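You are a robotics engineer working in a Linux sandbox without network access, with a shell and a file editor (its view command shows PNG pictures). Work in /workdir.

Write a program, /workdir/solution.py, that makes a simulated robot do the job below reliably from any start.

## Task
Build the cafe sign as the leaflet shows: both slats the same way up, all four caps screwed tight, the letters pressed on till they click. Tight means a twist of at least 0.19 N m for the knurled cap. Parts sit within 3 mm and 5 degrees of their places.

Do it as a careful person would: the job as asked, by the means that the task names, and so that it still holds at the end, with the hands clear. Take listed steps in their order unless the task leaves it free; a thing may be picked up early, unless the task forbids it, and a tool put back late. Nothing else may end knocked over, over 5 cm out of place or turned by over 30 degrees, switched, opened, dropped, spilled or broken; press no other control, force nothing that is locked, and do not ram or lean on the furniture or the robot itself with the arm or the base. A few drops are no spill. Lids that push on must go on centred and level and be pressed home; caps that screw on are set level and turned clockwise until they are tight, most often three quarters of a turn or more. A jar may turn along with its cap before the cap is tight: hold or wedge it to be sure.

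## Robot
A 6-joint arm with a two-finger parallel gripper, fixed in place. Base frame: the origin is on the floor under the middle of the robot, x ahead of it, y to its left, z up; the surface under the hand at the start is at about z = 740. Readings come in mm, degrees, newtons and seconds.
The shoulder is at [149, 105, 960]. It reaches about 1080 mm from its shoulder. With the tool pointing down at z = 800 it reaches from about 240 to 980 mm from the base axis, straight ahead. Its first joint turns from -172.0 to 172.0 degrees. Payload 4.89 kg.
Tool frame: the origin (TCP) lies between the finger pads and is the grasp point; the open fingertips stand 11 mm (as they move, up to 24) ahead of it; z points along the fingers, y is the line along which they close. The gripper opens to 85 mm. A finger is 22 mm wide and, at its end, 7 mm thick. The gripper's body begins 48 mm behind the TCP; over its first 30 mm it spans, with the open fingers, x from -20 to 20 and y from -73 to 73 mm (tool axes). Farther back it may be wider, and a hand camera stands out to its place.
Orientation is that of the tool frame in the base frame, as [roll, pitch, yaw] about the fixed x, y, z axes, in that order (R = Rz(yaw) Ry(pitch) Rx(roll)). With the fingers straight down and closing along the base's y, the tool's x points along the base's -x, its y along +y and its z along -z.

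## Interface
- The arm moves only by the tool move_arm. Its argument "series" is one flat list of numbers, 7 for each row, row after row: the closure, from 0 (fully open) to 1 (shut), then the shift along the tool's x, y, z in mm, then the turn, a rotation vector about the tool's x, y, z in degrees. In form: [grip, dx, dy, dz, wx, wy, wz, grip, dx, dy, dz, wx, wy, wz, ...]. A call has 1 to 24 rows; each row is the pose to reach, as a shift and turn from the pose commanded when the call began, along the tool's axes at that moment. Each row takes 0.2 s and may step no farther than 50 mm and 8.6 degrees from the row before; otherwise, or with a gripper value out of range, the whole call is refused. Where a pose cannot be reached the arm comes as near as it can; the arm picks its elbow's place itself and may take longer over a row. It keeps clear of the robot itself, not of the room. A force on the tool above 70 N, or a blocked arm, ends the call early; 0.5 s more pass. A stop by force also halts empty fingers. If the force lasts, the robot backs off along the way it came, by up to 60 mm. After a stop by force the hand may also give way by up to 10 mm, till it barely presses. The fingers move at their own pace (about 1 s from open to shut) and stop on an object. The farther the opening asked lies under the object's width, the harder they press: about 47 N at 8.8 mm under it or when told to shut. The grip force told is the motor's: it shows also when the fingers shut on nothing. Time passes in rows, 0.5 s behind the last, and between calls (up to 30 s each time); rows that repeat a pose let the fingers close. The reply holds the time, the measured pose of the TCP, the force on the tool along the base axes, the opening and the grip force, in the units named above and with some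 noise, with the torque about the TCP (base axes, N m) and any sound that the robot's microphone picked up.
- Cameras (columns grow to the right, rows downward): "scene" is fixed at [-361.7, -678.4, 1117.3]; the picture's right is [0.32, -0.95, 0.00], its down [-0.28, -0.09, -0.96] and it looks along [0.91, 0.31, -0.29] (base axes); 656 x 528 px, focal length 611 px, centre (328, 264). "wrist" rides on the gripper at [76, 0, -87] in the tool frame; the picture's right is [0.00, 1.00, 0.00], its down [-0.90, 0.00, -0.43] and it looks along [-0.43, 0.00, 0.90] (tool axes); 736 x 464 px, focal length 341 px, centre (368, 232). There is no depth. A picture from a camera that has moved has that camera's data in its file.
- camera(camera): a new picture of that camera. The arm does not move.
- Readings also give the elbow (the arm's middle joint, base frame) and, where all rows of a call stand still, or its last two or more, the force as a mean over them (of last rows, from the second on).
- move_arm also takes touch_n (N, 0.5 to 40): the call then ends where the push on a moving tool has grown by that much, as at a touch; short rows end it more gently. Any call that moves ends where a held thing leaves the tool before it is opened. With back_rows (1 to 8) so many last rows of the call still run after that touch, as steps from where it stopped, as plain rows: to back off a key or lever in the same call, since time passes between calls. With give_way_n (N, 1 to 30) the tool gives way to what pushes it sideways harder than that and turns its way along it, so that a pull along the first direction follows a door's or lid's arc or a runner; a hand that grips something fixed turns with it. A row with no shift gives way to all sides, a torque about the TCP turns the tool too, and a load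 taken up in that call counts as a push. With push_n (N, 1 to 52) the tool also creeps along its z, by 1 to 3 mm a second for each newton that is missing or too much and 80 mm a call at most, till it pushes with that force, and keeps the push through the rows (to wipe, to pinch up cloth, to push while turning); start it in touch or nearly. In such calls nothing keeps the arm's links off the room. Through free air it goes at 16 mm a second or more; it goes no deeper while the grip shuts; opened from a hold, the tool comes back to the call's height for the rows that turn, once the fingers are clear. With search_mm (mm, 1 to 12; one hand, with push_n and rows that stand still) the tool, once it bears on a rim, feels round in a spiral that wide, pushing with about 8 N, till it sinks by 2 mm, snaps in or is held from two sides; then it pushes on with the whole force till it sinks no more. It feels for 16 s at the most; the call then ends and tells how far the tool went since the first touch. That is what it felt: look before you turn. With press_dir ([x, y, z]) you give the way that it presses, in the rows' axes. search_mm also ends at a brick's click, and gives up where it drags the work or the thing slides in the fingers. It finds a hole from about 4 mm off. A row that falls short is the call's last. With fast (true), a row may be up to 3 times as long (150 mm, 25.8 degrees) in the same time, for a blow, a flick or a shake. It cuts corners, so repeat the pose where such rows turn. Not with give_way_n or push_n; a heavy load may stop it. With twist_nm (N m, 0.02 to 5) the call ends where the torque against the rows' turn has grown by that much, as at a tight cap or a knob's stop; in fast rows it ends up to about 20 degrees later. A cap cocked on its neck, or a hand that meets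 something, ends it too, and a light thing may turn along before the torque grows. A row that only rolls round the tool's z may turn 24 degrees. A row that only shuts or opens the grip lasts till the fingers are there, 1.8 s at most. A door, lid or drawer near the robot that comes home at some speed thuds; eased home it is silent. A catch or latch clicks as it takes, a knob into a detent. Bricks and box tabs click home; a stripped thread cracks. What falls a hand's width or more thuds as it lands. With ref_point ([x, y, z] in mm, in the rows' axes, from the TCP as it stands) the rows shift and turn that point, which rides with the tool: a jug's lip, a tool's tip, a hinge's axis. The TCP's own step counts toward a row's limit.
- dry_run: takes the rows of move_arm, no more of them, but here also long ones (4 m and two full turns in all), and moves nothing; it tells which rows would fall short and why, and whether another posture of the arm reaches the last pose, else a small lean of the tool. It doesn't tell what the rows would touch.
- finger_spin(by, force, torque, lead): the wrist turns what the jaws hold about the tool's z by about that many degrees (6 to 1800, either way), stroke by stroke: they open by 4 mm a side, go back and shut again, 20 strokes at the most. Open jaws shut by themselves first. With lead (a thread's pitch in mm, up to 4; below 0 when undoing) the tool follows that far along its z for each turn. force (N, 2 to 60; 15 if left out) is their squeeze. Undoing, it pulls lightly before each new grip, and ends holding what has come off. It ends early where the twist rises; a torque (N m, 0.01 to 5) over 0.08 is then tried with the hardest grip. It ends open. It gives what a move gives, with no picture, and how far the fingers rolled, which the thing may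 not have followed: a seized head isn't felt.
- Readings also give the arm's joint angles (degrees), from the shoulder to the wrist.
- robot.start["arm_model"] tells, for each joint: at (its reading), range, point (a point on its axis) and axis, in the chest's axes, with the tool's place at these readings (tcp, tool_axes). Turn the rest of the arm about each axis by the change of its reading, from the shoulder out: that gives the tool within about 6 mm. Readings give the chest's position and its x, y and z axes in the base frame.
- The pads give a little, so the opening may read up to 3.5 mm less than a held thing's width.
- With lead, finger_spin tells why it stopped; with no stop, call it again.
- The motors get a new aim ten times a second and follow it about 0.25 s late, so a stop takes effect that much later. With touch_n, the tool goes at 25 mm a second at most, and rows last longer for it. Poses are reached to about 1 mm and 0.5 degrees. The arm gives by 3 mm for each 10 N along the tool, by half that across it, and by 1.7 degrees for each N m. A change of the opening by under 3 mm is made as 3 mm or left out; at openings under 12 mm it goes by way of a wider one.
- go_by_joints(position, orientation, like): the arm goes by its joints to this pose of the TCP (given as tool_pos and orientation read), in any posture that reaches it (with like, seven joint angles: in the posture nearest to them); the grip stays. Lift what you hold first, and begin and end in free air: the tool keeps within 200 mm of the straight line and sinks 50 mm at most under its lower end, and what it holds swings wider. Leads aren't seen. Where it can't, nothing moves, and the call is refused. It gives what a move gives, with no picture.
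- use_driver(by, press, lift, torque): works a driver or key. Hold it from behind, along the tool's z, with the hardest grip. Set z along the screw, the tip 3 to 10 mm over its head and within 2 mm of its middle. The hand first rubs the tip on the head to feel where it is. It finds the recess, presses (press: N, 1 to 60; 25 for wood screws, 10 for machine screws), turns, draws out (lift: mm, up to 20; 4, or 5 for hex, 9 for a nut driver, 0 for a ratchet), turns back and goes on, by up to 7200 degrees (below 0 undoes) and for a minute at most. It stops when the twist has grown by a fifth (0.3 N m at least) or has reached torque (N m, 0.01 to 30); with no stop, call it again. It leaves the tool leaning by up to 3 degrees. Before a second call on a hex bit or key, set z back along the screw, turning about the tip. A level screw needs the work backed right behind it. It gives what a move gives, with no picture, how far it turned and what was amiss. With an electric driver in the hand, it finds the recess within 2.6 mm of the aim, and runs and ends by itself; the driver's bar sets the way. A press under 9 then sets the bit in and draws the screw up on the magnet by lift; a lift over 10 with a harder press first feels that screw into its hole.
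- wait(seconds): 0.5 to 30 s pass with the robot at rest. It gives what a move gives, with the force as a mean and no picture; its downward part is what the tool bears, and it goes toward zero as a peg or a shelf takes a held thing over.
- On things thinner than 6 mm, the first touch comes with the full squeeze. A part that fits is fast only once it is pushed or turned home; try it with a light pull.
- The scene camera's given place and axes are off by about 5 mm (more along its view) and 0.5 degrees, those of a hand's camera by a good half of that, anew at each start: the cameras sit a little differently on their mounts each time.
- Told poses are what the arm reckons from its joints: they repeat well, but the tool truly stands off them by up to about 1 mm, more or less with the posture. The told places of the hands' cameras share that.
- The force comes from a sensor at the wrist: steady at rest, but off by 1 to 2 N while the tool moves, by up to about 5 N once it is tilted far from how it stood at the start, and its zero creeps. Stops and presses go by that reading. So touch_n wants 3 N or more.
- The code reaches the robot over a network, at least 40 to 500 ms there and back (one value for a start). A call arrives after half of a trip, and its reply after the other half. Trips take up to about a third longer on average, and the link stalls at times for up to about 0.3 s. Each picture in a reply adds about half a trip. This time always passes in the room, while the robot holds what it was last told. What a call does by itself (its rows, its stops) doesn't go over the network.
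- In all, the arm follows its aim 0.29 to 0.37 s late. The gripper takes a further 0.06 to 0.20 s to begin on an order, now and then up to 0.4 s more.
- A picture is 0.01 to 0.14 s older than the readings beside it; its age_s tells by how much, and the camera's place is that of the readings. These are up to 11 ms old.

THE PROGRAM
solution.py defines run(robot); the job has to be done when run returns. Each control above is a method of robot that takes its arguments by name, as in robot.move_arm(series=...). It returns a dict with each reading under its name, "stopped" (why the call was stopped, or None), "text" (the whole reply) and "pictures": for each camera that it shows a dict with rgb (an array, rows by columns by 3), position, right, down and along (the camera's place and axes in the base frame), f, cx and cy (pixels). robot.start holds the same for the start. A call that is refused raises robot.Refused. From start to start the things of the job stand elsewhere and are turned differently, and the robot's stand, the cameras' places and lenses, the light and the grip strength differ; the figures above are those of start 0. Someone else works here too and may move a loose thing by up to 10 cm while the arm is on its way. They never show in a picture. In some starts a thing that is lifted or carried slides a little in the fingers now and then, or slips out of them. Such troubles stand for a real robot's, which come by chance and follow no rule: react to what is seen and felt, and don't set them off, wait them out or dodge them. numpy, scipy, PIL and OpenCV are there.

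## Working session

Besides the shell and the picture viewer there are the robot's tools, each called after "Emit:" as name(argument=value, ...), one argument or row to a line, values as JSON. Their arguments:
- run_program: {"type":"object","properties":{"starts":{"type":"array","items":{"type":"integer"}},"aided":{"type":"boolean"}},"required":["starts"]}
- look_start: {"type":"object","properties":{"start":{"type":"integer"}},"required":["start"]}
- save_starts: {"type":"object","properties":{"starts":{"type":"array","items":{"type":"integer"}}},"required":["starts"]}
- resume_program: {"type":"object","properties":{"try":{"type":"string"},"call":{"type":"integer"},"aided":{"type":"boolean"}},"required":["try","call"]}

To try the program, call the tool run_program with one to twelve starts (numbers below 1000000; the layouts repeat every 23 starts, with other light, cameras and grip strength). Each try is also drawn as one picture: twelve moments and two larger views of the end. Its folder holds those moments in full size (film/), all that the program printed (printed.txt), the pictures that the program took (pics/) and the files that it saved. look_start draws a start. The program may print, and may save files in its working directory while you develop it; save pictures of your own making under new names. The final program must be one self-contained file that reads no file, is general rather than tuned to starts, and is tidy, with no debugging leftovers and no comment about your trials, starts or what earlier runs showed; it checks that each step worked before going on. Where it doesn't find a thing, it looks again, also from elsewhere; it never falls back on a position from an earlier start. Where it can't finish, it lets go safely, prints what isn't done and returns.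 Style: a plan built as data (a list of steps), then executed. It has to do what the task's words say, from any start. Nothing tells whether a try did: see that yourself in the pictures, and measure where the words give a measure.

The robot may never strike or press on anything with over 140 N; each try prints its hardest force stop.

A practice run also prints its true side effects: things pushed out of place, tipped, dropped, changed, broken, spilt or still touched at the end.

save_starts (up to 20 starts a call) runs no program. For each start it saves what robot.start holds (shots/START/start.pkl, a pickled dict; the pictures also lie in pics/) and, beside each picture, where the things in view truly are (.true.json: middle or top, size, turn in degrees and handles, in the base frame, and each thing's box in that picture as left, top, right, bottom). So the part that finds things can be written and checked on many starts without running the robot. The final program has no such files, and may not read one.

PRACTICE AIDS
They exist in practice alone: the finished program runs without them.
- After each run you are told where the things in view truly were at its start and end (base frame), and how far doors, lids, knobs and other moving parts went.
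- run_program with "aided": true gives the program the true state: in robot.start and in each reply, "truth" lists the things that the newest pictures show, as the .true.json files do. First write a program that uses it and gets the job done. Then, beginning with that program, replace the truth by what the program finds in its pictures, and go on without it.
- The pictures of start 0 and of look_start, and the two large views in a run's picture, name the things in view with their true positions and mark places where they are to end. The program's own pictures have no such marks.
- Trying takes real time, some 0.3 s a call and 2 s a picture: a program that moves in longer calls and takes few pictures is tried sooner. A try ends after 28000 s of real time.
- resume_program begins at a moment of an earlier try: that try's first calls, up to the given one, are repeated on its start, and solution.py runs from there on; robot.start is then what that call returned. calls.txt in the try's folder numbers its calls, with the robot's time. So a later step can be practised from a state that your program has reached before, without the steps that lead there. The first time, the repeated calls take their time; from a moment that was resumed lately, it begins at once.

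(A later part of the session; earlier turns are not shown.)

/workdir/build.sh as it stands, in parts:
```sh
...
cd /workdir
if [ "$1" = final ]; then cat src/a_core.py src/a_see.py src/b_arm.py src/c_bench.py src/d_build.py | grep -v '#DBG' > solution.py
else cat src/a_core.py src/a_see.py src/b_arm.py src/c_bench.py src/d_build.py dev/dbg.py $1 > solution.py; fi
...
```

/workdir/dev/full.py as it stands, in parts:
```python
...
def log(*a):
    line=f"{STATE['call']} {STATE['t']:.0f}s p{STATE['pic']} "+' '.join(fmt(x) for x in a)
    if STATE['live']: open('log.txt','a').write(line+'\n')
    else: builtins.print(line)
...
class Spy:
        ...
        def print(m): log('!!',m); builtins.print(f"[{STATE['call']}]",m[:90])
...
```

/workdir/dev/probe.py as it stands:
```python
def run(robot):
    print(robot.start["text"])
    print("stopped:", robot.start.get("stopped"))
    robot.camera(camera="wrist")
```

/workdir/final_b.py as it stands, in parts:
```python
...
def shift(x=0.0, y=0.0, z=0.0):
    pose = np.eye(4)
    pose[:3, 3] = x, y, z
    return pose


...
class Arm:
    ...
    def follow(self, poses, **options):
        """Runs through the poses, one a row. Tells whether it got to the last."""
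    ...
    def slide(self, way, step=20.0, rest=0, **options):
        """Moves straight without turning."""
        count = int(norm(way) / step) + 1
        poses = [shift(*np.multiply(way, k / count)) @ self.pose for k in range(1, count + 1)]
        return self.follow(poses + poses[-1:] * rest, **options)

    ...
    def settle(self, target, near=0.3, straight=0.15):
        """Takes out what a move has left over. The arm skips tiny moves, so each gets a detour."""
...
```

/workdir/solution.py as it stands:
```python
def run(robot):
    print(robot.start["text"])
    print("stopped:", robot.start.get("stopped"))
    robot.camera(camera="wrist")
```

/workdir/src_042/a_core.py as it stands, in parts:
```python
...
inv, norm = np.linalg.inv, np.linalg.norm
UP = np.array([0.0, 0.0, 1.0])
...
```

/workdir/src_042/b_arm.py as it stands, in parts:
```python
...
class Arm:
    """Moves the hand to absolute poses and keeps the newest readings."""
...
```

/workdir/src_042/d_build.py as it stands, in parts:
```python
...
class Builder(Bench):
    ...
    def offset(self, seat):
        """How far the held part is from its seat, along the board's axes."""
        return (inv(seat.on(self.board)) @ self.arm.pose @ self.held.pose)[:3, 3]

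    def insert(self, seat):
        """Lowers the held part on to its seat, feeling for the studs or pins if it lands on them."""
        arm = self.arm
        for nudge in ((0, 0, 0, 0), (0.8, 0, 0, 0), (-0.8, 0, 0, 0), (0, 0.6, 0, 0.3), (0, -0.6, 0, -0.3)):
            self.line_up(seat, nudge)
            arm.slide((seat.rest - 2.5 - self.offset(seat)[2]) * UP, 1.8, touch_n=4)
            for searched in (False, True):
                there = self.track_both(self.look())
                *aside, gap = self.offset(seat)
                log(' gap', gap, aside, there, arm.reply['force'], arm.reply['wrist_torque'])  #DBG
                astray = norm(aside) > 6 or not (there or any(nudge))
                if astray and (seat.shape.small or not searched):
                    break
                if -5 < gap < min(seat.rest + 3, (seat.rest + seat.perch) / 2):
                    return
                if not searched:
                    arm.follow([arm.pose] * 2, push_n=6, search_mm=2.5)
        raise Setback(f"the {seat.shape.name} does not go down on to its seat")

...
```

```bash
cd /workdir && md5sum solution.py final_b.py && cp dev/probe.py solution.py; grep -l -i "stops so far" -r runs/*/log.txt runs/*/printed.txt 2>/dev/null | head; ls runs/043_start315/pics | head -4; cat runs/043_start315/pics/$(ls runs/043_start315/pics | grep json | tail -1) | head -c 600
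```

```text
63f7c227852922eba7c3061e7cd75ba0  solution.py
63f7c227852922eba7c3061e7cd75ba0  final_b.py
runs/044_start315/printed.txt
000_scene.json
000_scene.png
000_wrist.json
000_wrist.png
{"position": [331.3, 497.6, 988.3], "right": [-0.5514, 0.8342, -0.0017], "down": [0.7509, 0.4973, 0.4345], "along": [0.3634, 0.2383, -0.9006], "f": 341.2, "cx": 368.0, "cy": 232.0, "age_s": 0.046}
```

Emit:
resume_program(
  try="043_start315",
  call=373,
)

```text
start 315: the program ran to its end; ended at 704 s after 1 calls; force stops 1, the hardest at 70 N; side effects: cs cap2 is still touched; picture: runs/045_start315/film.png
truly, at the start (base frame, mm): sign backboard middle [395.0, 541.0, 766.0], turned 124.0 degrees; sign spacer middle [611.0, 583.0, 750.0], turned -150.0 degrees; sign spacer middle [570.0, 329.0, 750.0], turned -142.0 degrees; sign spacer middle [631.0, 251.0, 750.0], turned 104.0 degrees; sign spacer middle [455.0, 175.0, 750.0], turned -69.0 degrees; teal arrow slat middle [177.0, 813.0, 758.0], turned 45.0 degrees; white letter slat middle [209.0, 740.0, 761.0], turned 46.0 degrees; knurled cap middle [583.0, 185.0, 748.0], turned -112.0 degrees; knurled cap middle [356.0, 321.0, 748.0], turned -14.0 degrees; knurled cap middle [706.0, 557.0, 748.0], turned -150.0 degrees; knurled cap middle [691.0, 236.0, 748.0], turned 77.0 degrees; raised f letter middle [536.0, 230.0, 747.0], turned 106.0 degrees; raised e letter middle [721.0, 349.0, 747.0], turned -100.0 degrees; raised c letter middle [764.0, 261.0, 747.0], turned 159.0 degrees; raised a letter middle [729.0, 457.0, 747.0], turned 82.0 degrees
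truly, at the end (base frame, mm): sign backboard middle [397.0, 542.0, 766.0], turned 123.0 degrees; sign spacer middle [504.0, 451.0, 768.0], turned -129.0 degrees; sign spacer middle [437.0, 407.0, 768.0], turned -44.0 degrees; teal arrow slat middle [363.0, 520.0, 780.0], turned -57.0 degrees; white letter slat middle [430.0, 564.0, 783.0], turned -57.0 degrees; knurled cap middle [504.0, 451.0, 791.0], turned -53.0 degrees; knurled cap middle [356.0, 321.0, 748.0], turned -14.0 degrees; knurled cap middle [289.0, 633.0, 791.0], turned 0.0 degrees; knurled cap middle [356.0, 677.0, 791.0], turned 53.0 degrees; raised f letter middle [536.0, 230.0, 747.0], turned 106.0 degrees; raised e letter middle [721.0, 349.0, 747.0], turned -100.0 degrees; raised c letter middle [764.0, 261.0, 747.0], turned 159.0 degrees; raised a letter middle [729.0, 457.0, 747.0], turned 82.0 degrees; sign leaflet middle [601.0, 838.0, 873.0], turned -46.0 degrees
time_s: 703.9
tool_pos: [289.3, 633.6, 812.7]
orientation: [179.9, -0.1, 76.8]
force: [-0.9, 0.8, 3.7]
wrist_torque: [0.14, 0.15, 0.02]
width: 24.4
grasp_force: 20.9
joint angles: [58.6, 36.8, 0.0, 92.1, 129.0, 90.0, 161.8]
elbow: [186.0, 221.0, 1299.9]
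joints allow a turn about the tool's z of: [10.0, -330.0]
chest position: [-0.1, 0.1, 960.0]
chest axes: [[1.0, 0.0, 0.0001], [0.0, 1.0, 0.0], [-0.0001, 0.0, 1.0]]
stops so far: 1, the hardest at 70 N
stopped: None
```

```bash
cd /workdir && cp final_b.py solution.py && md5sum solution.py
```

```text
63f7c227852922eba7c3061e7cd75ba0  solution.py
```

```bash
cd /workdir && cp dev/probe.py solution.py
```

```text
(no output)
```

Emit:
resume_program(
  try="043_start315",
  call=178,
)

```text
start 315: the program ran to its end; ended at 289 s after 1 calls; force stops 1, the hardest at 70 N; side effects: cs slat is still touched; picture: runs/046_start315/film.png
truly, at the start (base frame, mm): sign backboard middle [395.0, 541.0, 766.0], turned 124.0 degrees; sign spacer middle [611.0, 583.0, 750.0], turned -150.0 degrees; sign spacer middle [570.0, 329.0, 750.0], turned -142.0 degrees; sign spacer middle [631.0, 251.0, 750.0], turned 104.0 degrees; sign spacer middle [455.0, 175.0, 750.0], turned -69.0 degrees; teal arrow slat middle [177.0, 813.0, 758.0], turned 45.0 degrees; white letter slat middle [209.0, 740.0, 761.0], turned 46.0 degrees; knurled cap middle [583.0, 185.0, 748.0], turned -112.0 degrees; knurled cap middle [356.0, 321.0, 748.0], turned -14.0 degrees; knurled cap middle [706.0, 557.0, 748.0], turned -150.0 degrees; knurled cap middle [691.0, 236.0, 748.0], turned 77.0 degrees; raised f letter middle [536.0, 230.0, 747.0], turned 106.0 degrees; raised e letter middle [721.0, 349.0, 747.0], turned -100.0 degrees; raised c letter middle [764.0, 261.0, 747.0], turned 159.0 degrees; raised a letter middle [729.0, 457.0, 747.0], turned 82.0 degrees
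truly, at the end (base frame, mm): sign backboard middle [397.0, 542.0, 766.0], turned 123.0 degrees; sign spacer middle [289.0, 633.0, 768.0], turned -157.0 degrees; sign spacer middle [504.0, 451.0, 768.0], turned -129.0 degrees; sign spacer middle [437.0, 407.0, 768.0], turned -44.0 degrees; teal arrow slat middle [177.0, 813.0, 758.0], turned 45.0 degrees; white letter slat middle [430.0, 564.0, 784.0], turned -57.0 degrees; knurled cap middle [583.0, 185.0, 748.0], turned -112.0 degrees; knurled cap middle [356.0, 321.0, 748.0], turned -14.0 degrees; knurled cap middle [706.0, 557.0, 748.0], turned -150.0 degrees; knurled cap middle [691.0, 236.0, 748.0], turned 77.0 degrees; raised f letter middle [536.0, 230.0, 747.0], turned 106.0 degrees; raised e letter middle [721.0, 349.0, 747.0], turned -100.0 degrees; raised c letter middle [764.0, 261.0, 747.0], turned 159.0 degrees; raised a letter middle [729.0, 457.0, 747.0], turned 82.0 degrees; sign leaflet middle [601.0, 838.0, 873.0], turned -46.0 degrees
time_s: 289.2
tool_pos: [430.3, 564.3, 788.1]
orientation: [-179.8, -0.3, 123.0]
force: [0.4, -0.4, -0.9]
mean force: [0.71, -0.4, 4.03]
wrist_torque: [0.05, 0.06, 0.0]
width: 51.6
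grasp_force: 37.4
joint angles: [45.1, 39.1, 0.0, 92.4, 131.3, 89.6, 102.2]
elbow: [243.8, 195.1, 1290.2]
joints allow a turn about the tool's z of: [70.0, -270.0]
the tool went since the first touch: [2.5, 1.0, -0.6]
chest position: [-0.0, 0.1, 960.0]
chest axes: [[1.0, 0.0, 0.0], [0.0, 1.0, 0.0], [0.0, 0.0, 1.0]]
stops so far: 1, the hardest at 70 N
stopped in row 2: the force on the tool passed its limit at 70 N (the readings are from after the stop); the commanded pose is now the measured one
stopped: stopped in row 2: the force on the tool passed its limit at 70 N (the readings are from after the stop); the commanded pose is now the measured one
```

```bash
cd /workdir && cp final_b.py solution.py && md5sum solution.py
```

```text
63f7c227852922eba7c3061e7cd75ba0  solution.py
```

```bash
cd /workdir && python3 - <<'EOF'
import glob,re
n=0;tot={}
for f in sorted(glob.glob('runs/0[2-4]*/log.txt')):
    L=open(f).read().splitlines(); step=''
    for i,l in enumerate(L):
        if ' STEP ' in l: step=l.split('STEP')[1]
        if ' lined ' in l:
            k=re.search('spacer|white|teal|cap|letter',step); k=k and k.group(); tot[k]=tot.get(k,0)+1
            j=i+1; blk=[]
            while j<len(L) and not re.search(' lined | STEP |!!| push ',L[j]): blk.append(L[j]); j+=1
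            g=[b for b in blk if ' gap ' in b]
            if len(g)>1:
                print(f[5:17],k,'|',' -> '.join(' '.join(x.split()[:1]+x.split()[4:7]) for x in g),'|',[b.split('reply')[1][:110] for b in blk if 'reply' in b and 'touch' not in b.split('reply')[1][:0]][-1:])
print(tot)
EOF
for d in runs/04[23]_*; do awk -v d=$d 'BEGIN{p=0;c=0}{dt=$2-p; if (c && $4=="move_arm" && dt>8 && $1>50) printf "%s call %s %.1fs\n", d,$1,dt; c=($4=="camera"); p=$2}' $d/calls.txt; done | head -60
```

```text
021_start48/ cap | 403 8.92 [0.40 -0.10 -> 404 3.62 [0.60 0.10 | [' None stopped in row 2: it sank and bears again, or is held from two sides;  [626.80 539.10 814.00] [0.60 0.10']
021_start50/ spacer | 82 34.02 [0.00 0.00 -> 85 25.34 [0.30 0.70 | [' None stopped in row 2: it sank and bears again, or is held from two sides;  [468.70 818.70 810.70] [0.80 1.30']
021_start50/ spacer | 92 34.23 [0.70 0.20 -> 93 0.33 [0.20 0.60 | [' None stopped in row 2: it sank and bears again, or is held from two sides;  [464.30 806.90 785.70] [0.20 0.60']
021_start50/ spacer | 134 34.03 [0.60 0.50 -> 137 30.63 [0.00 0.20 | [' None stopped in row 2: it sank and bears again, or is held from two sides;  [466.60 808.00 816.40] [-0.70 -0.']
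021_start50/ spacer | 152 33.56 [0.30 0.10 -> 155 19.93 [0.20 0.20 | [' None stopped in row 2: it sank and bears again, or is held from two sides;  [465.30 808.20 805.70] [0.00 0.30']
021_start50/ spacer | 162 30.59 [0.80 0.50 -> 165 19.66 [0.10 1.00 | [' None stopped in row 2: it sank and bears again, or is held from two sides;  [466.10 808.00 805.50] [0.10 1.00']
021_start50/ spacer | 180 33.69 [0.40 0.70 -> 183 30.70 [0.70 0.50 | [' None stopped in row 2: it sank and bears again, or is held from two sides;  [469.10 809.70 816.40] [-0.30 -0.']
021_start50/ spacer | 190 33.21 [0.40 0.40 -> 193 19.88 [-0.10 0.40 | [' None stopped in row 2: it sank and bears again, or is held from two sides;  [467.50 809.80 805.70] [-0.10 0.1']
021_start50/ spacer | 233 20.18 [0.30 0.30 -> 236 20.29 [-1.20 3.00 | [' None stopped in row 2: it sank and bears again, or is held from two sides;  [473.40 801.30 806.60] [-0.80 2.7']
021_start50/ spacer | 251 33.81 [-0.20 0.50 -> 254 20.12 [0.20 0.40 | [' None stopped in row 2: it sank and bears again, or is held from two sides;  [473.40 800.70 806.40] [-0.20 0.3']
021_start50/ spacer | 263 20.03 [0.10 -0.20 -> 266 20.25 [2.40 -2.00 | [' None stopped in row 2: it sank and bears again, or is held from two sides;  [473.90 802.70 806.50] [1.70 -1.3']
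021_start50/ spacer | 281 20.30 [0.70 0.10 -> 284 20.09 [0.50 0.50 | [' None stopped in row 2: it sank and bears again, or is held from two sides;  [473.70 801.20 806.30] [0.50 0.50']
021_start50/ spacer | 293 33.43 [0.20 1.00 -> 296 20.27 [0.20 0.00 | [' None stopped in row 2: it sank and bears again, or is held from two sides;  [472.40 802.10 806.40] [0.50 0.40']
021_start50/ spacer | 338 19.89 [0.60 0.30 -> 341 19.88 [0.50 0.70 | [' None stopped in row 2: it sank and bears again, or is held from two sides;  [473.20 801.80 805.80] [0.70 0.60']
021_start50/ spacer | 354 20.04 [0.10 0.80 -> 357 20.04 [0.20 0.20 | [' None stopped in row 2: it sank and bears again, or is held from two sides;  [473.20 800.40 805.90] [0.50 0.20']
021_start50/ spacer | 370 33.97 [0.20 1.50 -> 373 21.03 [0.50 1.40 | [' None stopped in row 2: it sank and bears again, or is held from two sides;  [473.30 800.00 805.50] [0.20 0.60']
021_start50/ spacer | 380 33.55 [-0.50 1.10 -> 383 20.17 [0.10 1.30 | [' None stopped in row 2: it sank and bears again, or is held from two sides;  [472.80 800.10 804.50] [0.50 1.80']
021_start50/ spacer | 396 34.49 [0.10 0.80 -> 399 20.24 [-0.50 0.70 | [' None stopped in row 2: it sank and bears again, or is held from two sides;  [473.00 801.10 804.60] [-0.30 0.4']
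021_start50/ spacer | 431 20.42 [-0.40 1.00 -> 434 20.24 [-3.00 1.50 | [' None stopped in row 2: it sank and bears again, or is held from two sides;  [470.00 799.70 805.50] [-2.90 1.4']
021_start50/ spacer | 449 34.24 [-0.30 0.50 -> 452 20.10 [-0.30 0.20 | [' None stopped in row 2: it sank and bears again, or is held from two sides;  [470.60 799.10 805.30] [-0.20 0.8']
021_start50/ spacer | 467 20.22 [0.00 0.60 -> 470 20.20 [0.30 0.40 | [' None stopped in row 2: it sank and bears again, or is held from two sides;  [469.70 800.20 805.40] [0.20 0.50']
021_start50/ spacer | 485 33.73 [0.10 0.80 -> 488 20.36 [-0.70 -1.60 | [' None stopped in row 2: it sank and bears again, or is held from two sides;  [470.30 799.10 805.50] [-0.40 -0.']
021_start50/ spacer | 495 20.29 [0.40 1.00 -> 498 20.41 [0.20 0.20 | [' None stopped in row 2: it sank and bears again, or is held from two sides;  [470.80 798.70 805.50] [0.00 0.20']
021_start53/ cap | 542 8.93 [0.10 -0.30 -> 543 4.23 [-0.20 -0.40 | [' None stopped in row 2: it sank and bears again, or is held from two sides;  [557.00 537.50 814.40] [-0.20 -0.']
021_start53/ letter | 599 3.86 [0.50 -0.20 -> 600 0.56 [0.40 -1.60 | [' None stopped in row 2: it sank and bears again, or is held from two sides;  [340.10 594.60 810.10] [0.40 -1.6']
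021_start55/ spacer | 132 33.30 [0.50 0.30 -> 133 -0.10 [-0.10 -1.80 | [' None stopped in row 2: it sank and bears again, or is held from two sides;  [278.00 559.70 785.20] [-0.10 -1.']
021_start55/ teal | 287 7.76 [-0.40 1.20 -> 288 -0.64 [-2.10 0.80 | [' None stopped in row 2: it sank and bears again, or is held from two sides;  [431.70 601.20 789.90] [-2.10 0.8']
021_start55/ cap | 418 8.94 [0.00 0.80 -> 419 4.35 [0.10 -0.10 | [' None stopped in row 2: it sank and bears again, or is held from two sides;  [337.40 504.30 812.50] [0.10 -0.1']
021_start57/ spacer | 128 34.27 [-0.40 -0.80 -> 129 0.17 [-0.50 0.20 | [' None stopped in row 2: it sank and bears again, or is held from two sides;  [536.50 759.10 785.30] [-0.50 0.2']
021_start57/ spacer | 148 32.91 [-0.90 2.30 -> 149 0.01 [-4.50 0.30 | [' None stopped in row 6: the force on the tool changed by as much as was aske [743.00 585.80 818.00] [-0.40 0.4']
021_start57/ cap | 271 8.36 [-0.40 -0.80 -> 272 3.36 [0.10 -0.30 | [' None stopped in row 6: the force on the tool changed by as much as was aske [538.20 758.40 818.80] [-0.60 -0.']
021_start57/ cap | 367 8.80 [-0.50 0.20 -> 368 3.90 [-1.80 -1.90 | [' None stopped in row 2: it sank and bears again, or is held from two sides;  [483.20 689.10 813.50] [-1.80 -1.']
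021_start57/ cap | 523 8.84 [0.20 1.00 -> 524 3.84 [0.30 0.90 | [' None stopped in row 2: it sank and bears again, or is held from two sides;  [692.90 518.50 814.20] [0.30 0.90']
021_start57/ letter | 650 4.10 [-0.10 -0.50 -> 651 1.10 [0.10 -1.60 | [' None stopped in row 2: it sank and bears again, or is held from two sides;  [619.00 680.20 809.80] [0.10 -1.6']
021_start57/ letter | 697 4.35 [-0.10 0.50 -> 698 1.05 [0.90 1.10 | [' None stopped in row 2: it sank and bears again, or is held from two sides;  [695.60 618.20 809.70] [0.90 1.10']
021_start59/ spacer | 164 33.08 [0.70 -0.30 -> 165 -0.12 [-0.20 0.30 | [' None stopped in row 2: it sank and bears again, or is held from two sides;  [456.90 643.60 785.50] [-0.20 0.3']
021_start59/ cap | 298 8.68 [-0.80 -0.80 -> 299 4.19 [-0.80 0.20 | [' None stopped in row 2: it sank and bears again, or is held from two sides;  [377.20 647.80 814.10] [-0.80 0.2']
021_start65/ spacer | 91 27.74 [-2.80 -0.70 -> 92 0.24 [0.20 1.30 | [' None stopped in row 2: it sank and bears again, or is held from two sides;  [452.90 636.10 786.10] [0.20 1.30']
021_start65/ white | 290 13.62 [1.10 0.70 -> 291 -2.48 [2.70 -6.00 | [' None stopped in row 6: the force on the tool changed by as much as was aske [361.00 536.00 802.30] [1.50 1.30']
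021_start65/ cap | 654 9.26 [0.70 0.60 -> 655 4.26 [0.80 0.10 | [' None stopped in row 2: it sank and bears again, or is held from two sides;  [443.60 639.30 814.80] [0.80 0.10']
021_start65/ cap | 781 8.49 [0.20 0.00 -> 782 3.69 [0.10 0.40 | [' None stopped in row 2: it sank and bears again, or is held from two sides;  [506.50 588.40 814.50] [0.10 0.40']
021_start67/ cap | 261 7.93 [0.20 0.00 -> 262 3.63 [0.30 0.80 | [' None stopped in row 2: it sank and bears again, or is held from two sides;  [648.60 583.20 812.10] [0.30 0.80']
021_start67/ letter | 650 3.92 [-0.50 1.10 -> 651 0.63 [-0.70 -1.20 | [' None stopped in row 2: it sank and bears again, or is held from two sides;  [519.40 486.10 809.50] [-0.70 -1.']
021_start70/ teal | 260 14.56 [-0.60 0.00 -> 261 0.46 [-0.50 0.00 | [' None stopped in row 2: it sank and bears again, or is held from two sides;  [341.60 572.30 787.60] [-0.50 0.0']
021_start70/ cap | 288 9.12 [0.20 0.10 -> 289 4.02 [0.10 0.30 | [' None stopped in row 2: it sank and bears again, or is held from two sides;  [194.20 516.30 814.00] [0.10 0.30']
021_start77/ spacer | 66 33.92 [0.10 0.40 -> 67 0.12 [-0.10 1.00 | [' None stopped in row 2: it sank and bears again, or is held from two sides;  [483.60 677.10 785.80] [-0.10 1.0']
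021_start77/ cap | 408 8.38 [-1.40 0.50 -> 409 3.98 [-1.80 1.30 | [' None stopped in row 2: it sank and bears again, or is held from two sides;  [671.90 483.40 813.50] [-1.80 1.3']
022_start102 cap | 371 8.48 [0.04 -0.08] -> 374 4.28 [0.12 -0.40] | [' None stopped in row 2: it sank and bears again, or is held from two sides;  [258.80 384.70 813.80] [0.90 -1.2']
022_start108 cap | 203 8.11 [-0.26 -0.27] -> 206 3.88 [-0.34 -0.13] | [' None stopped in row 2: it sank and bears again, or is held from two sides;  [352.80 675.60 813.30] [-0.10 -0.']
022_start108 cap | 387 8.43 [0.06 0.01] -> 390 3.95 [-0.42 -0.18] | [' None stopped in row 2: it sank and bears again, or is held from two sides;  [286.70 630.10 813.00] [-0.60 1.7']
022_start73/ spacer | 169 33.96 [0.23 -1.41] -> 172 -0.05 [0.29 0.24] | [' None stopped in row 2: it sank and bears again, or is held from two sides;  [559.70 531.80 784.70] [0.10 0.10']
022_start73/ white | 206 14.11 [0.32 0.10] -> 209 0.87 [-0.71 0.11] | [' None stopped in row 2: it sank and bears again, or is held from two sides;  [548.60 688.80 788.50] [-2.80 2.8']
022_start73/ cap | 264 8.08 [-0.42 -0.03] -> 267 4.18 [-0.91 -0.15] | [' None stopped in row 2: it sank and bears again, or is held from two sides;  [471.40 799.20 813.60] [-1.50 -2.']
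022_start73/ letter | 535 4.21 [-0.02 -0.24] -> 538 0.99 [-0.66 0.28] | [' None stopped in row 2: it sank and bears again, or is held from two sides;  [533.30 710.00 809.60] [-0.90 0.2']
022_start81/ cap | 324 8.27 [-0.55 0.53] -> 327 4.21 [-0.75 0.18] | [' None stopped in row 2: it sank and bears again, or is held from two sides;  [330.30 695.80 813.60] [-0.80 1.3']
022_start83/ letter | 477 4.19 [0.31 0.67] -> 480 0.93 [0.85 0.05] | [' None stopped in row 2: it sank and bears again, or is held from two sides;  [549.40 645.10 810.50] [0.10 -0.2']
022_start86/ letter | 847 3.95 [0.35 0.84] -> 850 0.30 [0.51 0.17] | [' None stopped in row 2: it sank and bears again, or is held from two sides;  [589.00 504.40 809.10] [2.40 1.20']
022_start87/ cap | 274 8.41 [0.45 -0.34] -> 277 3.90 [0.31 0.65] | [' None stopped in row 2: it sank and bears again, or is held from two sides;  [466.50 613.60 813.50] [-1.20 -1.']
022_start87/ cap | 329 8.39 [-0.58 -0.46] -> 332 4.15 [-0.44 -0.20] | [' None stopped in row 2: it sank and bears again, or is held from two sides;  [273.10 407.20 813.40] [0.70 -0.5']
022_start89/ spacer | 73 33.27 [-0.13 0.23] -> 76 -0.02 [1.13 0.42] | [' None stopped in row 2: it sank and bears again, or is held from two sides;  [586.60 585.50 784.90] [-0.60 0.5']
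022_start89/ white | 184 5.98 [0.35 -0.04] -> 187 1.23 [-0.35 0.55] | [' None stopped in row 2: it sank and bears again, or is held from two sides;  [683.90 493.40 787.80] [-0.20 -0.']
022_start89/ letter | 467 5.86 [-1.96 0.15] -> 470 0.91 [-0.37 -0.14] | [' None stopped in row 2: it sank and bears again, or is held from two sides;  [664.40 507.50 809.40] [0.10 0.20']
022_start89/ letter | 543 4.62 [-0.22 0.92] -> 546 1.32 [-0.56 0.52] | [' None stopped in row 2: it sank and bears again, or is held from two sides;  [736.80 438.60 810.00] [0.50 1.00']
022_start92/ cap | 349 8.46 [0.61 -0.47] -> 352 4.06 [0.14 -0.07] | [' None stopped in row 2: it sank and bears again, or is held from two sides;  [510.40 -47.90 814.40] [-0.20 -1.']
022_start92/ cap | 463 8.42 [0.07 -0.26] -> 466 4.17 [-0.27 0.04] | [' None stopped in row 2: it sank and bears again, or is held from two sides;  [459.20 -110.60 814.00] [-0.50 -0']
022_start92/ letter | 584 4.31 [-0.25 -0.06] -> 587 1.22 [-0.71 0.44] | [' None stopped in row 2: it sank and bears again, or is held from two sides;  [557.30 -86.70 809.80] [0.20 -0.4']
023_start118 spacer | 64 33.21 [-0.78 -0.27] -> 67 0.02 [0.14 -0.62] | [' None stopped in row 2: it sank and bears again, or is held from two sides;  [689.90 228.10 785.70] [-0.70 0.1']
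023_start118 spacer | 113 33.12 [0.08 0.71] -> 116 0.08 [0.41 -0.12] | [' None stopped in row 2: it sank and bears again, or is held from two sides;  [609.60 235.30 785.80] [-0.60 0.1']
023_start120 spacer | 286 19.98 [0.10 0.41] -> 289 20.98 [-1.74 -0.22] | [' None stopped in row 2: it sank and bears again, or is held from two sides;  [471.10 262.60 805.50] [-1.30 -0.']
023_start120 spacer | 296 34.93 [0.99 0.25] -> 299 20.77 [-0.89 0.17] | [' None stopped in row 2: it sank and bears again, or is held from two sides;  [471.10 262.60 805.40] [-0.30 0.3']
023_start120 spacer | 312 33.84 [-0.76 0.73] -> 315 20.77 [-0.70 0.75] | [' None stopped in row 2: it sank and bears again, or is held from two sides;  [470.00 262.20 805.50] [-0.30 0.6']
023_start120 spacer | 330 20.48 [-0.82 0.33] -> 333 20.44 [-1.12 0.23] | [' None stopped in row 2: it sank and bears again, or is held from two sides;  [469.50 261.20 805.00] [-0.80 0.1']
023_start120 spacer | 342 34.82 [0.19 -0.32] -> 345 20.48 [-1.95 0.11] | [' None stopped in row 2: it sank and bears again, or is held from two sides;  [468.90 261.40 805.10] [0.20 0.30']
023_start120 spacer | 402 32.80 [0.17 0.40] -> 405 19.83 [-1.51 -0.49] | [' None stopped in row 2: it sank and bears again, or is held from two sides;  [468.40 260.70 803.50] [-0.20 0.6']
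023_start120 spacer | 420 19.64 [-0.94 -0.03] -> 423 19.79 [-0.22 0.21] | [' None stopped in row 2: it sank and bears again, or is held from two sides;  [466.90 260.20 803.30] [-0.10 0.2']
023_start120 spacer | 438 33.17 [0.53 0.14] -> 441 19.45 [0.04 0.27] | [' None stopped in row 2: it sank and bears again, or is held from two sides;  [467.00 260.20 803.00] [0.00 0.40']
023_start120 spacer | 450 19.52 [0.30 -0.29] -> 453 19.61 [-1.93 -0.54] | [' None stopped in row 2: it sank and bears again, or is held from two sides;  [464.90 260.20 803.00] [-4.40 0.0']
023_start120 spacer | 492 33.64 [1.03 -0.37] -> 495 19.73 [-1.06 0.24] | [' None stopped in row 2: it sank and bears again, or is held from two sides;  [465.00 260.20 805.40] [0.10 0.20']
023_start120 spacer | 510 19.78 [-0.13 0.53] -> 513 19.77 [-1.34 -0.74] | [' None stopped in row 2: it sank and bears again, or is held from two sides;  [464.40 259.20 805.50] [-1.10 -0.']
023_start120 spacer | 524 19.75 [0.09 0.51] -> 527 20.14 [-0.21 0.75] | [' None stopped in row 2: it sank and bears again, or is held from two sides;  [462.40 258.30 805.80] [-0.50 0.3']
023_start120 spacer | 534 19.74 [-0.41 -0.49] -> 537 19.67 [-2.12 -1.65] | [' None stopped in row 2: it sank and bears again, or is held from two sides;  [460.30 256.30 805.50] [-2.50 -1.']
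023_start129 cap | 394 9.22 [0.64 -0.89] -> 397 4.40 [0.52 0.41] | [' None stopped in row 2: it sank and bears again, or is held from two sides;  [626.50 506.90 814.90] [0.20 0.80']
023_start129 cap | 586 9.64 [-0.13 -0.07] -> 589 4.88 [0.70 0.39] | [' None stopped in row 2: it sank and bears again, or is held from two sides;  [553.20 467.40 814.80] [-1.50 -0.']
023_start129 letter | 747 4.21 [-0.32 -0.03] -> 750 1.07 [-0.55 0.61] | [' None stopped in row 2: it sank and bears again, or is held from two sides;  [483.90 678.40 811.00] [-1.50 -2.']
023_start130 cap | 548 8.98 [-0.10 0.23] -> 551 4.29 [0.72 -0.00] | [' None stopped in row 2: it sank and bears again, or is held from two sides;  [485.60 504.10 813.70] [0.40 0.20']
023_start130 letter | 1169 4.56 [0.09 0.05] -> 1172 1.04 [-0.50 0.44] | [' None stopped in row 2: it sank and bears again, or is held from two sides;  [476.40 646.20 810.10] [1.00 -0.3']
023_start135 spacer | 65 22.26 [-0.69 -0.42] -> 68 -0.02 [-0.98 -0.49] | [' None stopped in row 2: it sank and bears again, or is held from two sides;  [590.10 586.60 785.00] [1.10 0.10']
023_start135 cap | 343 9.23 [0.22 -0.10] -> 346 4.82 [-1.23 -1.54] | [' None stopped in row 2: it sank and bears again, or is held from two sides;  [588.80 587.00 812.50] [-0.20 -0.']
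023_start135 cap | 449 8.12 [-0.53 -0.20] -> 452 3.40 [-0.13 -1.09] | [' None stopped in row 2: it sank and bears again, or is held from two sides;  [783.10 398.50 813.10] [0.60 -0.2']
023_start135 cap | 520 8.98 [-0.21 0.16] -> 523 3.33 [-1.04 -0.13] | [' None stopped in row 2: it sank and bears again, or is held from two sides;  [534.40 528.60 813.30] [-0.20 1.2']
023_start135 cap | 641 8.41 [0.81 -0.22] -> 644 4.02 [-0.14 0.05] | [' None stopped in row 2: it sank and bears again, or is held from two sides;  [727.40 340.80 813.60] [0.60 0.20']
027_start118 teal | 34 9.07 [0.50 0.63] -> 37 -0.69 [6.95 -5.61] | [' None stopped in row 8: the force on the tool changed by as much as was aske [598.80 100.50 796.40] [-0.30 -0.']
027_start118 teal | 70 13.58 [0.25 0.72] -> 73 6.78 [2.41 1.02] | [' None stopped in row 2: it sank and bears again, or is held from two sides;  [594.00 95.20 794.20] [-0.50 -0.6']
027_start118 teal | 82 13.60 [-1.21 -0.05] -> 85 6.56 [2.26 0.89] | [' None stopped in row 2: it sank and bears again, or is held from two sides;  [594.00 95.40 794.10] [-0.60 -0.4']
027_start118 teal | 94 13.60 [0.59 0.28] -> 97 6.58 [2.65 1.10] | [' None stopped in row 2: it sank and bears again, or is held from two sides;  [594.20 95.20 794.00] [-0.90 0.00']
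027_start118 teal | 112 13.57 [-0.05 -0.90] -> 115 6.80 [3.17 1.14] | [' None stopped in row 2: it sank and bears again, or is held from two sides;  [594.10 94.80 794.10] [-0.40 -0.9']
027_start118 teal | 157 13.70 [-0.56 0.05] -> 160 6.78 [1.89 2.17] | [' None stopped in row 2: it sank and bears again, or is held from two sides;  [595.20 95.70 794.40] [-0.40 -0.9']
027_start118 teal | 175 13.58 [1.34 0.30] -> 178 6.87 [2.01 0.63] | [' None stopped in row 2: it sank and bears again, or is held from two sides;  [593.80 95.90 794.40] [-0.30 0.30']
027_start118 teal | 187 13.97 [-1.50 0.19] -> 190 6.92 [2.11 0.90] | [' None stopped in row 2: it sank and bears again, or is held from two sides;  [594.00 95.80 794.30] [-0.20 0.20']
027_start118 teal | 197 13.64 [-0.00 0.57] -> 200 7.05 [1.97 2.56] | [' None stopped in row 2: it sank and bears again, or is held from two sides;  [595.70 96.00 794.30] [-0.50 -0.2']
027_start118 teal | 223 13.94 [-0.06 -0.15] -> 226 6.96 [2.03 2.23] | [' None stopped in row 2: it sank and bears again, or is held from two sides;  [595.30 96.00 794.10] [-0.50 0.20']
027_start118 teal | 260 14.02 [0.90 0.82] -> 263 7.08 [1.59 0.65] | [' None stopped in row 2: it sank and bears again, or is held from two sides;  [593.80 95.70 794.70] [-0.30 -0.7']
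027_start118 teal | 272 13.87 [1.00 0.12] -> 275 6.85 [1.84 0.66] | [' None stopped in row 2: it sank and bears again, or is held from two sides;  [593.70 95.70 794.50] [0.10 -0.50']
027_start118 teal | 290 14.05 [-0.86 0.12] -> 293 7.06 [2.05 0.71] | [' None stopped in row 2: it sank and bears again, or is held from two sides;  [593.70 95.50 794.50] [-0.60 0.40']
027_start118 teal | 302 13.75 [0.23 0.23] -> 305 -0.30 [3.19 -2.04] | [' None stopped in row 2: it sank and bears again, or is held from two sides;  [591.10 95.10 787.00] [-0.50 -0.9']
028_start141 spacer | 72 33.47 [0.20 0.47] -> 75 0.12 [-0.87 0.63] | [' None stopped in row 2: it sank and bears again, or is held from two sides;  [687.50 227.00 785.40] [0.30 0.10']
028_start151 cap | 565 8.41 [0.35 -0.54] -> 568 3.96 [0.15 0.51] | [' None stopped in row 2: it sank and bears again, or is held from two sides;  [456.60 644.80 815.10] [0.00 1.90']
028_start151 letter | 833 4.30 [0.58 0.38] -> 836 0.90 [0.45 0.01] | [' None stopped in row 2: it sank and bears again, or is held from two sides;  [370.80 530.80 811.10] [-0.60 0.4']
029_start132 cap | 413 8.04 [0.39 0.12] -> 416 3.74 [0.08 -0.44] | [' None stopped in row 2: it sank and bears again, or is held from two sides;  [433.40 635.70 813.00] [-0.90 -0.']
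029_start141 cap | 465 8.55 [0.30 0.71] -> 468 3.94 [0.48 -0.10] | [' None stopped in row 2: it sank and bears again, or is held from two sides;  [667.40 -42.50 813.70] [-0.50 0.2']
029_start152 cap | 699 8.80 [0.25 0.07] -> 702 4.16 [0.59 0.76] | [' None stopped in row 2: it sank and bears again, or is held from two sides;  [554.30 466.70 814.10] [1.00 0.80']
029_start152 letter | 903 4.36 [-0.00 0.70] -> 906 0.88 [-0.17 -0.11] | [' None stopped in row 2: it sank and bears again, or is held from two sides;  [548.70 644.80 809.30] [0.10 0.70']
029_start154 white | 248 14.52 [0.37 0.47] -> 251 0.71 [-0.39 0.63] | [' None stopped in row 2: it sank and bears again, or is held from two sides;  [428.30 563.90 789.80] [0.10 0.10']
029_start154 teal | 281 14.23 [-0.18 -0.07] -> 284 0.26 [-1.83 -0.36] | [' None stopped in row 2: it sank and bears again, or is held from two sides;  [361.80 518.40 789.10] [0.20 0.10']
029_start154 cap | 547 8.23 [-0.16 -0.13] -> 550 3.78 [-0.72 0.14] | [' None stopped in row 2: it sank and bears again, or is held from two sides;  [286.50 630.30 815.40] [0.10 0.30']
029_start160 cap | 433 8.06 [-0.13 0.67] -> 436 4.13 [0.03 0.33] | [' None stopped in row 6: the force on the tool changed by as much as was aske [588.90 541.80 815.00] [0.20 0.90']
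029_start160 cap | 535 8.55 [0.14 0.32] -> 538 3.76 [-0.18 -0.27] | [' None stopped in row 2: it sank and bears again, or is held from two sides;  [342.50 674.90 812.50] [-0.50 0.9']
029_start160 cap | 598 8.54 [0.10 0.34] -> 601 4.16 [0.48 0.60] | [' None stopped in row 2: it sank and bears again, or is held from two sides;  [529.90 480.90 812.40] [-0.20 1.2']
031_start146 spacer | 246 33.35 [0.19 0.19] -> 249 0.23 [-0.38 0.31] | [' None stopped in row 2: it sank and bears again, or is held from two sides;  [671.50 483.30 786.20] [-0.50 -0.']
031_start146 teal | 445 13.03 [-0.06 -0.11] -> 448 -0.10 [2.76 -6.13] | [' None stopped in row 5: the force on the tool changed by as much as was aske [520.00 523.20 801.50] [-1.20 1.2']
031_start146 cap | 484 9.29 [0.05 -0.78] -> 487 4.48 [-1.97 0.30] | [' None stopped in row 2: it sank and bears again, or is held from two sides;  [480.60 670.20 815.40] [0.20 0.20']
031_start146 cap | 594 8.03 [-0.28 -0.26] -> 597 4.11 [-0.72 0.03] | [' None stopped in row 2: it sank and bears again, or is held from two sides;  [422.30 611.80 814.30] [-0.70 0.0']
031_start146 letter | 1182 4.16 [-0.12 -0.34] -> 1185 0.90 [-0.10 -0.38] | [' None stopped in row 2: it sank and bears again, or is held from two sides;  [622.70 516.30 810.80] [1.20 0.30']
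031_start157 cap | 518 8.08 [0.26 -0.06] -> 521 3.68 [0.03 0.13] | [' None stopped in row 2: it sank and bears again, or is held from two sides;  [271.60 436.50 814.70] [0.50 0.40']
031_start157 cap | 641 9.00 [-0.05 0.43] -> 644 3.93 [-6.63 0.77] | [' None stopped in row 5: the force on the tool changed by as much as was aske [330.80 381.70 819.60] [0.00 -0.2']
031_start161 cap | 297 8.92 [0.77 0.60] -> 300 3.81 [-0.10 -0.06] | [' None stopped in row 2: it sank and bears again, or is held from two sides;  [511.80 -47.50 813.50] [0.20 0.00']
031_start161 letter | 903 3.64 [0.27 0.21] -> 906 0.74 [0.06 -0.18] | [' None stopped in row 2: it sank and bears again, or is held from two sides;  [673.00 -182.60 810.30] [0.20 1.8']
031_start162 cap | 413 9.30 [1.52 0.34] -> 416 4.10 [-0.47 0.34] | [' None stopped in row 2: it sank and bears again, or is held from two sides;  [194.90 517.10 811.50] [1.30 -0.3']
031_start163 letter | 919 4.18 [0.04 0.51] -> 922 0.66 [-0.14 -0.09] | [' None stopped in row 2: it sank and bears again, or is held from two sides;  [533.00 744.00 809.80] [3.60 1.80']
031_start163 letter | 1130 4.50 [0.14 0.50] -> 1133 0.65 [-0.67 0.24] | [' None stopped in row 2: it sank and bears again, or is held from two sides;  [597.80 679.60 809.70] [1.70 -0.3']
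031_start165 cap | 453 8.61 [-0.36 -0.04] -> 456 4.27 [-0.03 0.23] | [' None stopped in row 2: it sank and bears again, or is held from two sides;  [621.90 576.40 814.10] [1.90 0.60']
031_start165 letter | 883 3.65 [-0.17 0.73] -> 886 0.78 [-0.48 0.69] | [' None stopped in row 2: it sank and bears again, or is held from two sides;  [506.80 748.90 810.10] [0.30 -0.2']
031_start172 spacer | 145 33.91 [0.01 -0.85] -> 148 -0.35 [-0.83 -0.09] | [' None stopped in row 2: it sank and bears again, or is held from two sides;  [757.50 577.50 784.90] [-1.20 0.7']
031_start172 letter | 745 5.76 [-0.52 0.09] -> 748 0.81 [0.49 0.38] | [' None stopped in row 2: it sank and bears again, or is held from two sides;  [625.40 684.30 809.10] [-1.80 -0.']
034_start249 cap | 493 9.04 [0.03 -0.53] -> 496 3.32 [-0.08 0.03] | [' None stopped in row 2: it sank and bears again, or is held from two sides;  [271.80 437.70 814.30] [-2.00 -0.']
034_start249 cap | 613 8.58 [-0.27 -0.45] -> 616 4.24 [-0.43 0.04] | [' None stopped in row 2: it sank and bears again, or is held from two sides;  [331.00 382.20 814.40] [-1.40 0.1']
034_start250 spacer | 78 33.08 [0.11 -0.40] -> 81 -0.22 [0.67 0.36] | [' None stopped in row 2: it sank and bears again, or is held from two sides;  [587.10 585.10 783.40] [-1.00 -0.']
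034_start250 cap | 316 9.24 [-0.77 -0.82] -> 319 3.94 [0.66 0.42] | [' None stopped in row 2: it sank and bears again, or is held from two sides;  [780.70 399.30 811.70] [-0.20 -0.']
034_start251 spacer | 80 32.86 [-0.48 -0.09] -> 83 -0.63 [0.33 -0.50] | [' None stopped in row 2: it sank and bears again, or is held from two sides;  [432.40 419.20 786.90] [0.40 0.00']
034_start251 white | 187 5.02 [-0.52 0.24] -> 190 0.19 [-1.61 0.69] | [' None stopped in row 2: it sank and bears again, or is held from two sides;  [539.80 499.30 790.00] [0.10 0.20']
034_start251 cap | 509 8.97 [0.26 -0.32] -> 512 4.41 [-0.56 0.18] | [' None stopped in row 2: it sank and bears again, or is held from two sides;  [482.90 353.30 815.70] [-0.30 0.0']
034_start251 cap | 594 8.41 [0.24 -0.51] -> 597 4.77 [0.09 -0.17] | [' None stopped in row 2: it sank and bears again, or is held from two sides;  [697.30 517.50 816.40] [-1.40 -0.']
041_start152 letter | 871 4.19 [-0.57 -0.35] -> 874 0.53 [0.32 -0.20] | [' snap  [522.50 691.30 807.40] [-3.20 -2.20 16.90] [-0.40 0.11 -0.01] 40.00']
041_start152 letter | 976 3.88 [-0.40 -0.41] -> 979 0.81 [-0.17 -0.52] | [' snap  [595.00 560.50 807.70] [-3.00 -0.70 14.50] [-0.36 0.12 -0.02] 40.00']
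041_start230 cap | 298 8.52 [0.72 -0.42] -> 301 4.05 [0.17 0.11] | [' None stopped in row 2: it sank and bears again, or is held from two sides;  [511.70 -48.90 813.80] [0.20 -0.6']
041_start230 cap | 364 8.36 [0.33 0.70] -> 367 4.19 [0.70 0.82] | [' None stopped in row 2: it sank and bears again, or is held from two sides;  [719.20 -218.90 813.60] [-3.10 -0']
041_start241 cap | 306 8.72 [-0.66 0.11] -> 309 4.54 [-0.32 0.49] | [' None stopped in row 2: it sank and bears again, or is held from two sides;  [544.00 751.50 811.40] [-2.90 -4.']
041_start241 cap | 521 8.17 [0.01 0.58] -> 524 4.13 [0.32 -1.69] | [' None stopped in row 6: the force on the tool changed by as much as was aske [694.10 513.30 817.10] [-0.20 -0.']
041_start241 letter | 649 5.54 [-0.68 0.63] -> 652 0.79 [0.91 -0.15] | [' snap  [656.60 647.10 806.50] [-2.30 -1.60 16.10] [-0.08 0.23 0.00] 40.10']
041_start247 teal | 219 12.53 [0.21 0.78] -> 222 -0.19 [1.77 -0.38] | [' None stopped in row 2: it sank and bears again, or is held from two sides;  [483.10 495.50 788.50] [0.30 -0.5']
041_start247 cap | 318 8.78 [-0.25 0.05] -> 321 3.58 [0.28 -0.21] | [' None stopped in row 2: it sank and bears again, or is held from two sides;  [637.00 465.50 813.30] [-0.90 -0.']
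041_start247 cap | 454 9.07 [0.11 -0.22] -> 457 3.95 [0.69 -0.86] | [' None stopped in row 2: it sank and bears again, or is held from two sides;  [584.00 406.50 813.90] [0.00 -0.2']
041_start249 cap | 458 8.75 [-0.02 -0.19] -> 461 3.82 [-0.41 0.49] | [' None stopped in row 2: it sank and bears again, or is held from two sides;  [452.30 636.70 812.50] [-1.70 -1.']
041_start249 cap | 522 8.70 [0.08 0.21] -> 525 3.95 [-0.10 0.17] | [' None stopped in row 2: it sank and bears again, or is held from two sides;  [329.70 384.00 813.60] [-1.80 0.9']
041_start249 letter | 770 3.76 [0.07 -0.65] -> 773 0.42 [0.61 -0.41] | [' None stopped in row 2: it sank and bears again, or is held from two sides;  [412.70 592.50 809.90] [-0.80 -0.']
041_start251 spacer | 144 33.45 [1.11 -0.13] -> 147 0.04 [0.51 -0.10] | [' None stopped in row 2: it sank and bears again, or is held from two sides;  [482.90 357.00 784.20] [0.00 0.00']
041_start251 cap | 259 9.32 [0.35 0.47] -> 262 4.23 [-0.00 -0.26] | [' None stopped in row 2: it sank and bears again, or is held from two sides;  [434.80 421.60 813.70] [-0.30 -0.']
{'letter': 183, 'spacer': 264, 'white': 54, 'teal': 70, 'cap': 198}
runs/042_start300 call 139 8.1s
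runs/042_start301 call 693 8.2s
runs/042_start304 call 177 10.0s
runs/042_start304 call 219 13.1s
runs/042_start306 call 236 11.8s
runs/042_start307 call 71 8.9s
runs/042_start307 call 232 9.3s
runs/042_start307 call 324 9.0s
runs/042_start310 call 497 18.4s
runs/043_start311 call 178 9.9s
runs/043_start312 call 204 8.5s
runs/043_start315 call 178 11.1s
runs/043_start316 call 708 8.4s
runs/043_start318 call 157 12.3s
runs/043_start320 call 132 8.8s
```

```bash
cd /workdir && python3 - <<'EOF'
p='src/d_build.py'; s=open(p).read()
s=s.replace('''    def insert(self, seat):
''','''    def is_down(self, seat):
        return -5 < self.offset(seat)[2] < min(seat.rest + 3, (seat.rest + seat.perch) / 2)

    def ease_down(self, seat):
        """Feels round for the studs or pins. A slat is only pushed at first: once on them, it would drag the board."""
        arm = self.arm
        if not seat.shape.small:
            arm.follow([arm.pose] * 2, push_n=6)
        if not self.is_down(seat):
            arm.follow([arm.pose] * 2, push_n=6, search_mm=2.5)

    def insert(self, seat):
''')
s=s.replace('''                if -5 < gap < min(seat.rest + 3, (seat.rest + seat.perch) / 2):
                    return
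                if not searched:
                    arm.follow([arm.pose] * 2, push_n=6, search_mm=2.5)
''','''                if self.is_down(seat):
                    return
                if not searched:
                    self.ease_down(seat)
''')
s=s.replace('''                *aside, gap = self.offset(seat)
                log(' gap', gap, aside,''','''                log(' gap', self.offset(seat)[2], self.offset(seat)[:2],''')
s=s.replace("astray = norm(aside) > 6 or","astray = norm(self.offset(seat)[:2]) > 6 or")
open(p,'w').write(s)
EOF
diff src_042/d_build.py src/d_build.py
./build.sh final && cp solution.py final_c.py && cat >> solution.py <<'EOF'


def run(robot):
    arm = Arm(robot)
    def say(t): print(t, np.round(arm.reply["tool_pos"], 1), arm.reply["force"], arm.reply.get("the tool went since the first touch"), (arm.reply["stopped"] or "")[:70])
    say("start")
    top = arm.pose
    arm.follow([arm.pose] * 2, push_n=6); say("push")
    for off in ((1.6, 0), (0, 1.6), (-1.6, 0), (0, -1.6)):
        arm.slide((top[2, 3] + 6 - arm.pose[2, 3]) * UP, 2, touch_n=20); say(" lifted")
        arm.settle(shift(z=5) @ top @ shift(*off), 0.3, 0.2)
        arm.slide(-21 * UP, 1.8, touch_n=4); say(" touch")
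        arm.follow([arm.pose] * 2, push_n=6); say(" push")
        if arm.pose[2, 3] > top[2, 3] - 9:
            arm.follow([arm.pose] * 2, push_n=6, search_mm=2.5); say(" search")
EOF
```

```text
359a360,370
>     def is_down(self, seat):
>         return -5 < self.offset(seat)[2] < min(seat.rest + 3, (seat.rest + seat.perch) / 2)
> 
>     def ease_down(self, seat):
>         """Feels round for the studs or pins. A slat is only pushed at first: once on them, it would drag the board."""
>         arm = self.arm
>         if not seat.shape.small:
>             arm.follow([arm.pose] * 2, push_n=6)
>         if not self.is_down(seat):
>             arm.follow([arm.pose] * 2, push_n=6, search_mm=2.5)
> 
368,370c379,380
<                 *aside, gap = self.offset(seat)
<                 log(' gap', gap, aside, there, arm.reply['force'], arm.reply['wrist_torque'])  #DBG
<                 astray = norm(aside) > 6 or not (there or any(nudge))
---
>                 log(' gap', self.offset(seat)[2], self.offset(seat)[:2], there, arm.reply['force'], arm.reply['wrist_torque'])  #DBG
>                 astray = norm(self.offset(seat)[:2]) > 6 or not (there or any(nudge))
373c383
<                 if -5 < gap < min(seat.rest + 3, (seat.rest + seat.perch) / 2):
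---
>                 if self.is_down(seat):
376c386
<                     arm.follow([arm.pose] * 2, push_n=6, search_mm=2.5)
---
>                     self.ease_down(seat)
1858 solution.py
```

Emit:
resume_program(
  try="043_start315",
  call=177,
)

```text
start 315: the program ran to its end; ended at 372 s after 39 calls; force stops 0; side effects: cs slat is still touched; picture: runs/047_start315/film.png
truly, at the start (base frame, mm): sign backboard middle [395.0, 541.0, 766.0], turned 124.0 degrees; sign spacer middle [611.0, 583.0, 750.0], turned -150.0 degrees; sign spacer middle [570.0, 329.0, 750.0], turned -142.0 degrees; sign spacer middle [631.0, 251.0, 750.0], turned 104.0 degrees; sign spacer middle [455.0, 175.0, 750.0], turned -69.0 degrees; teal arrow slat middle [177.0, 813.0, 758.0], turned 45.0 degrees; white letter slat middle [209.0, 740.0, 761.0], turned 46.0 degrees; knurled cap middle [583.0, 185.0, 748.0], turned -112.0 degrees; knurled cap middle [356.0, 321.0, 748.0], turned -14.0 degrees; knurled cap middle [706.0, 557.0, 748.0], turned -150.0 degrees; knurled cap middle [691.0, 236.0, 748.0], turned 77.0 degrees; raised f letter middle [536.0, 230.0, 747.0], turned 106.0 degrees; raised e letter middle [721.0, 349.0, 747.0], turned -100.0 degrees; raised c letter middle [764.0, 261.0, 747.0], turned 159.0 degrees; raised a letter middle [729.0, 457.0, 747.0], turned 82.0 degrees
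truly, at the end (base frame, mm): sign backboard middle [395.0, 541.0, 766.0], turned 124.0 degrees; sign spacer middle [285.0, 630.0, 768.0], turned -156.0 degrees; sign spacer middle [504.0, 452.0, 768.0], turned 175.0 degrees; sign spacer middle [438.0, 407.0, 768.0], turned -43.0 degrees; teal arrow slat middle [177.0, 813.0, 758.0], turned 45.0 degrees; white letter slat middle [428.0, 565.0, 786.0], turned -56.0 degrees; knurled cap middle [583.0, 185.0, 748.0], turned -112.0 degrees; knurled cap middle [356.0, 321.0, 748.0], turned -14.0 degrees; knurled cap middle [706.0, 557.0, 748.0], turned -150.0 degrees; knurled cap middle [691.0, 236.0, 748.0], turned 77.0 degrees; raised f letter middle [536.0, 230.0, 747.0], turned 106.0 degrees; raised e letter middle [721.0, 349.0, 747.0], turned -100.0 degrees; raised c letter middle [764.0, 261.0, 747.0], turned 159.0 degrees; raised a letter middle [729.0, 457.0, 747.0], turned 82.0 degrees; sign leaflet middle [601.0, 838.0, 873.0], turned -46.0 degrees
start [427.3 563.6 801.2] [0.9, -0.2, -1.2] None 
push [427.8 563.1 795.7] [1.8, -0.4, 0.5] None 
 lifted [426.8 562.7 808.1] [0.3, -0.5, -0.3] None 
 touch [426.7 565.2 797.3] [0.3, -0.5, 0.8] None stopped in row 8: the force on the tool changed by as much as was aske
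 push [427.  565.6 796.2] [1.5, -0.5, 6.6] None 
 search [426.6 564.8 778.7] [0.1, -0.4, 0.7] [-0.7, -0.8, -17.6] stopped in row 2: it sank and bears again, or is held from two sides; 
 lifted [426.7 565.1 806.5] [0.7, -0.2, -1.3] None 
 touch [428.8 564.6 798.7] [0.0, -0.6, 1.0] None stopped in row 8: the force on the tool changed by as much as was aske
 push [429.  564.7 798.5] [0.3, -1.2, 5.7] None 
 search [426.6 568.4 796.6] [0.9, -3.6, 6.5] [-2.6, 3.6, -1.8] 
 lifted [425.9 569.1 804.6] [0.3, -0.5, -0.1] None 
 touch [428.5 562.5 784.9] [0.3, -0.5, -0.1] None 
 push [428.2 562.6 780.3] [0.5, -0.4, 0.1] None 
 lifted [428.5 562.4 806.9] [0.6, -0.4, 0.0] None 
 touch [426.3 562.8 799.2] [0.0, -0.8, 1.1] None stopped in row 7: the force on the tool changed by as much as was aske
 push [426.  562.6 798.7] [1.0, -0.4, 5.3] None 
 search [426.8 565.1 797.1] [1.7, -1.9, 4.8] [0.8, 2.4, -1.7]
```

```bash
cd /workdir && cp solution.py dev/probe2.py && cp final_b.py solution.py && md5sum solution.py
```

```text
63f7c227852922eba7c3061e7cd75ba0  solution.py
```

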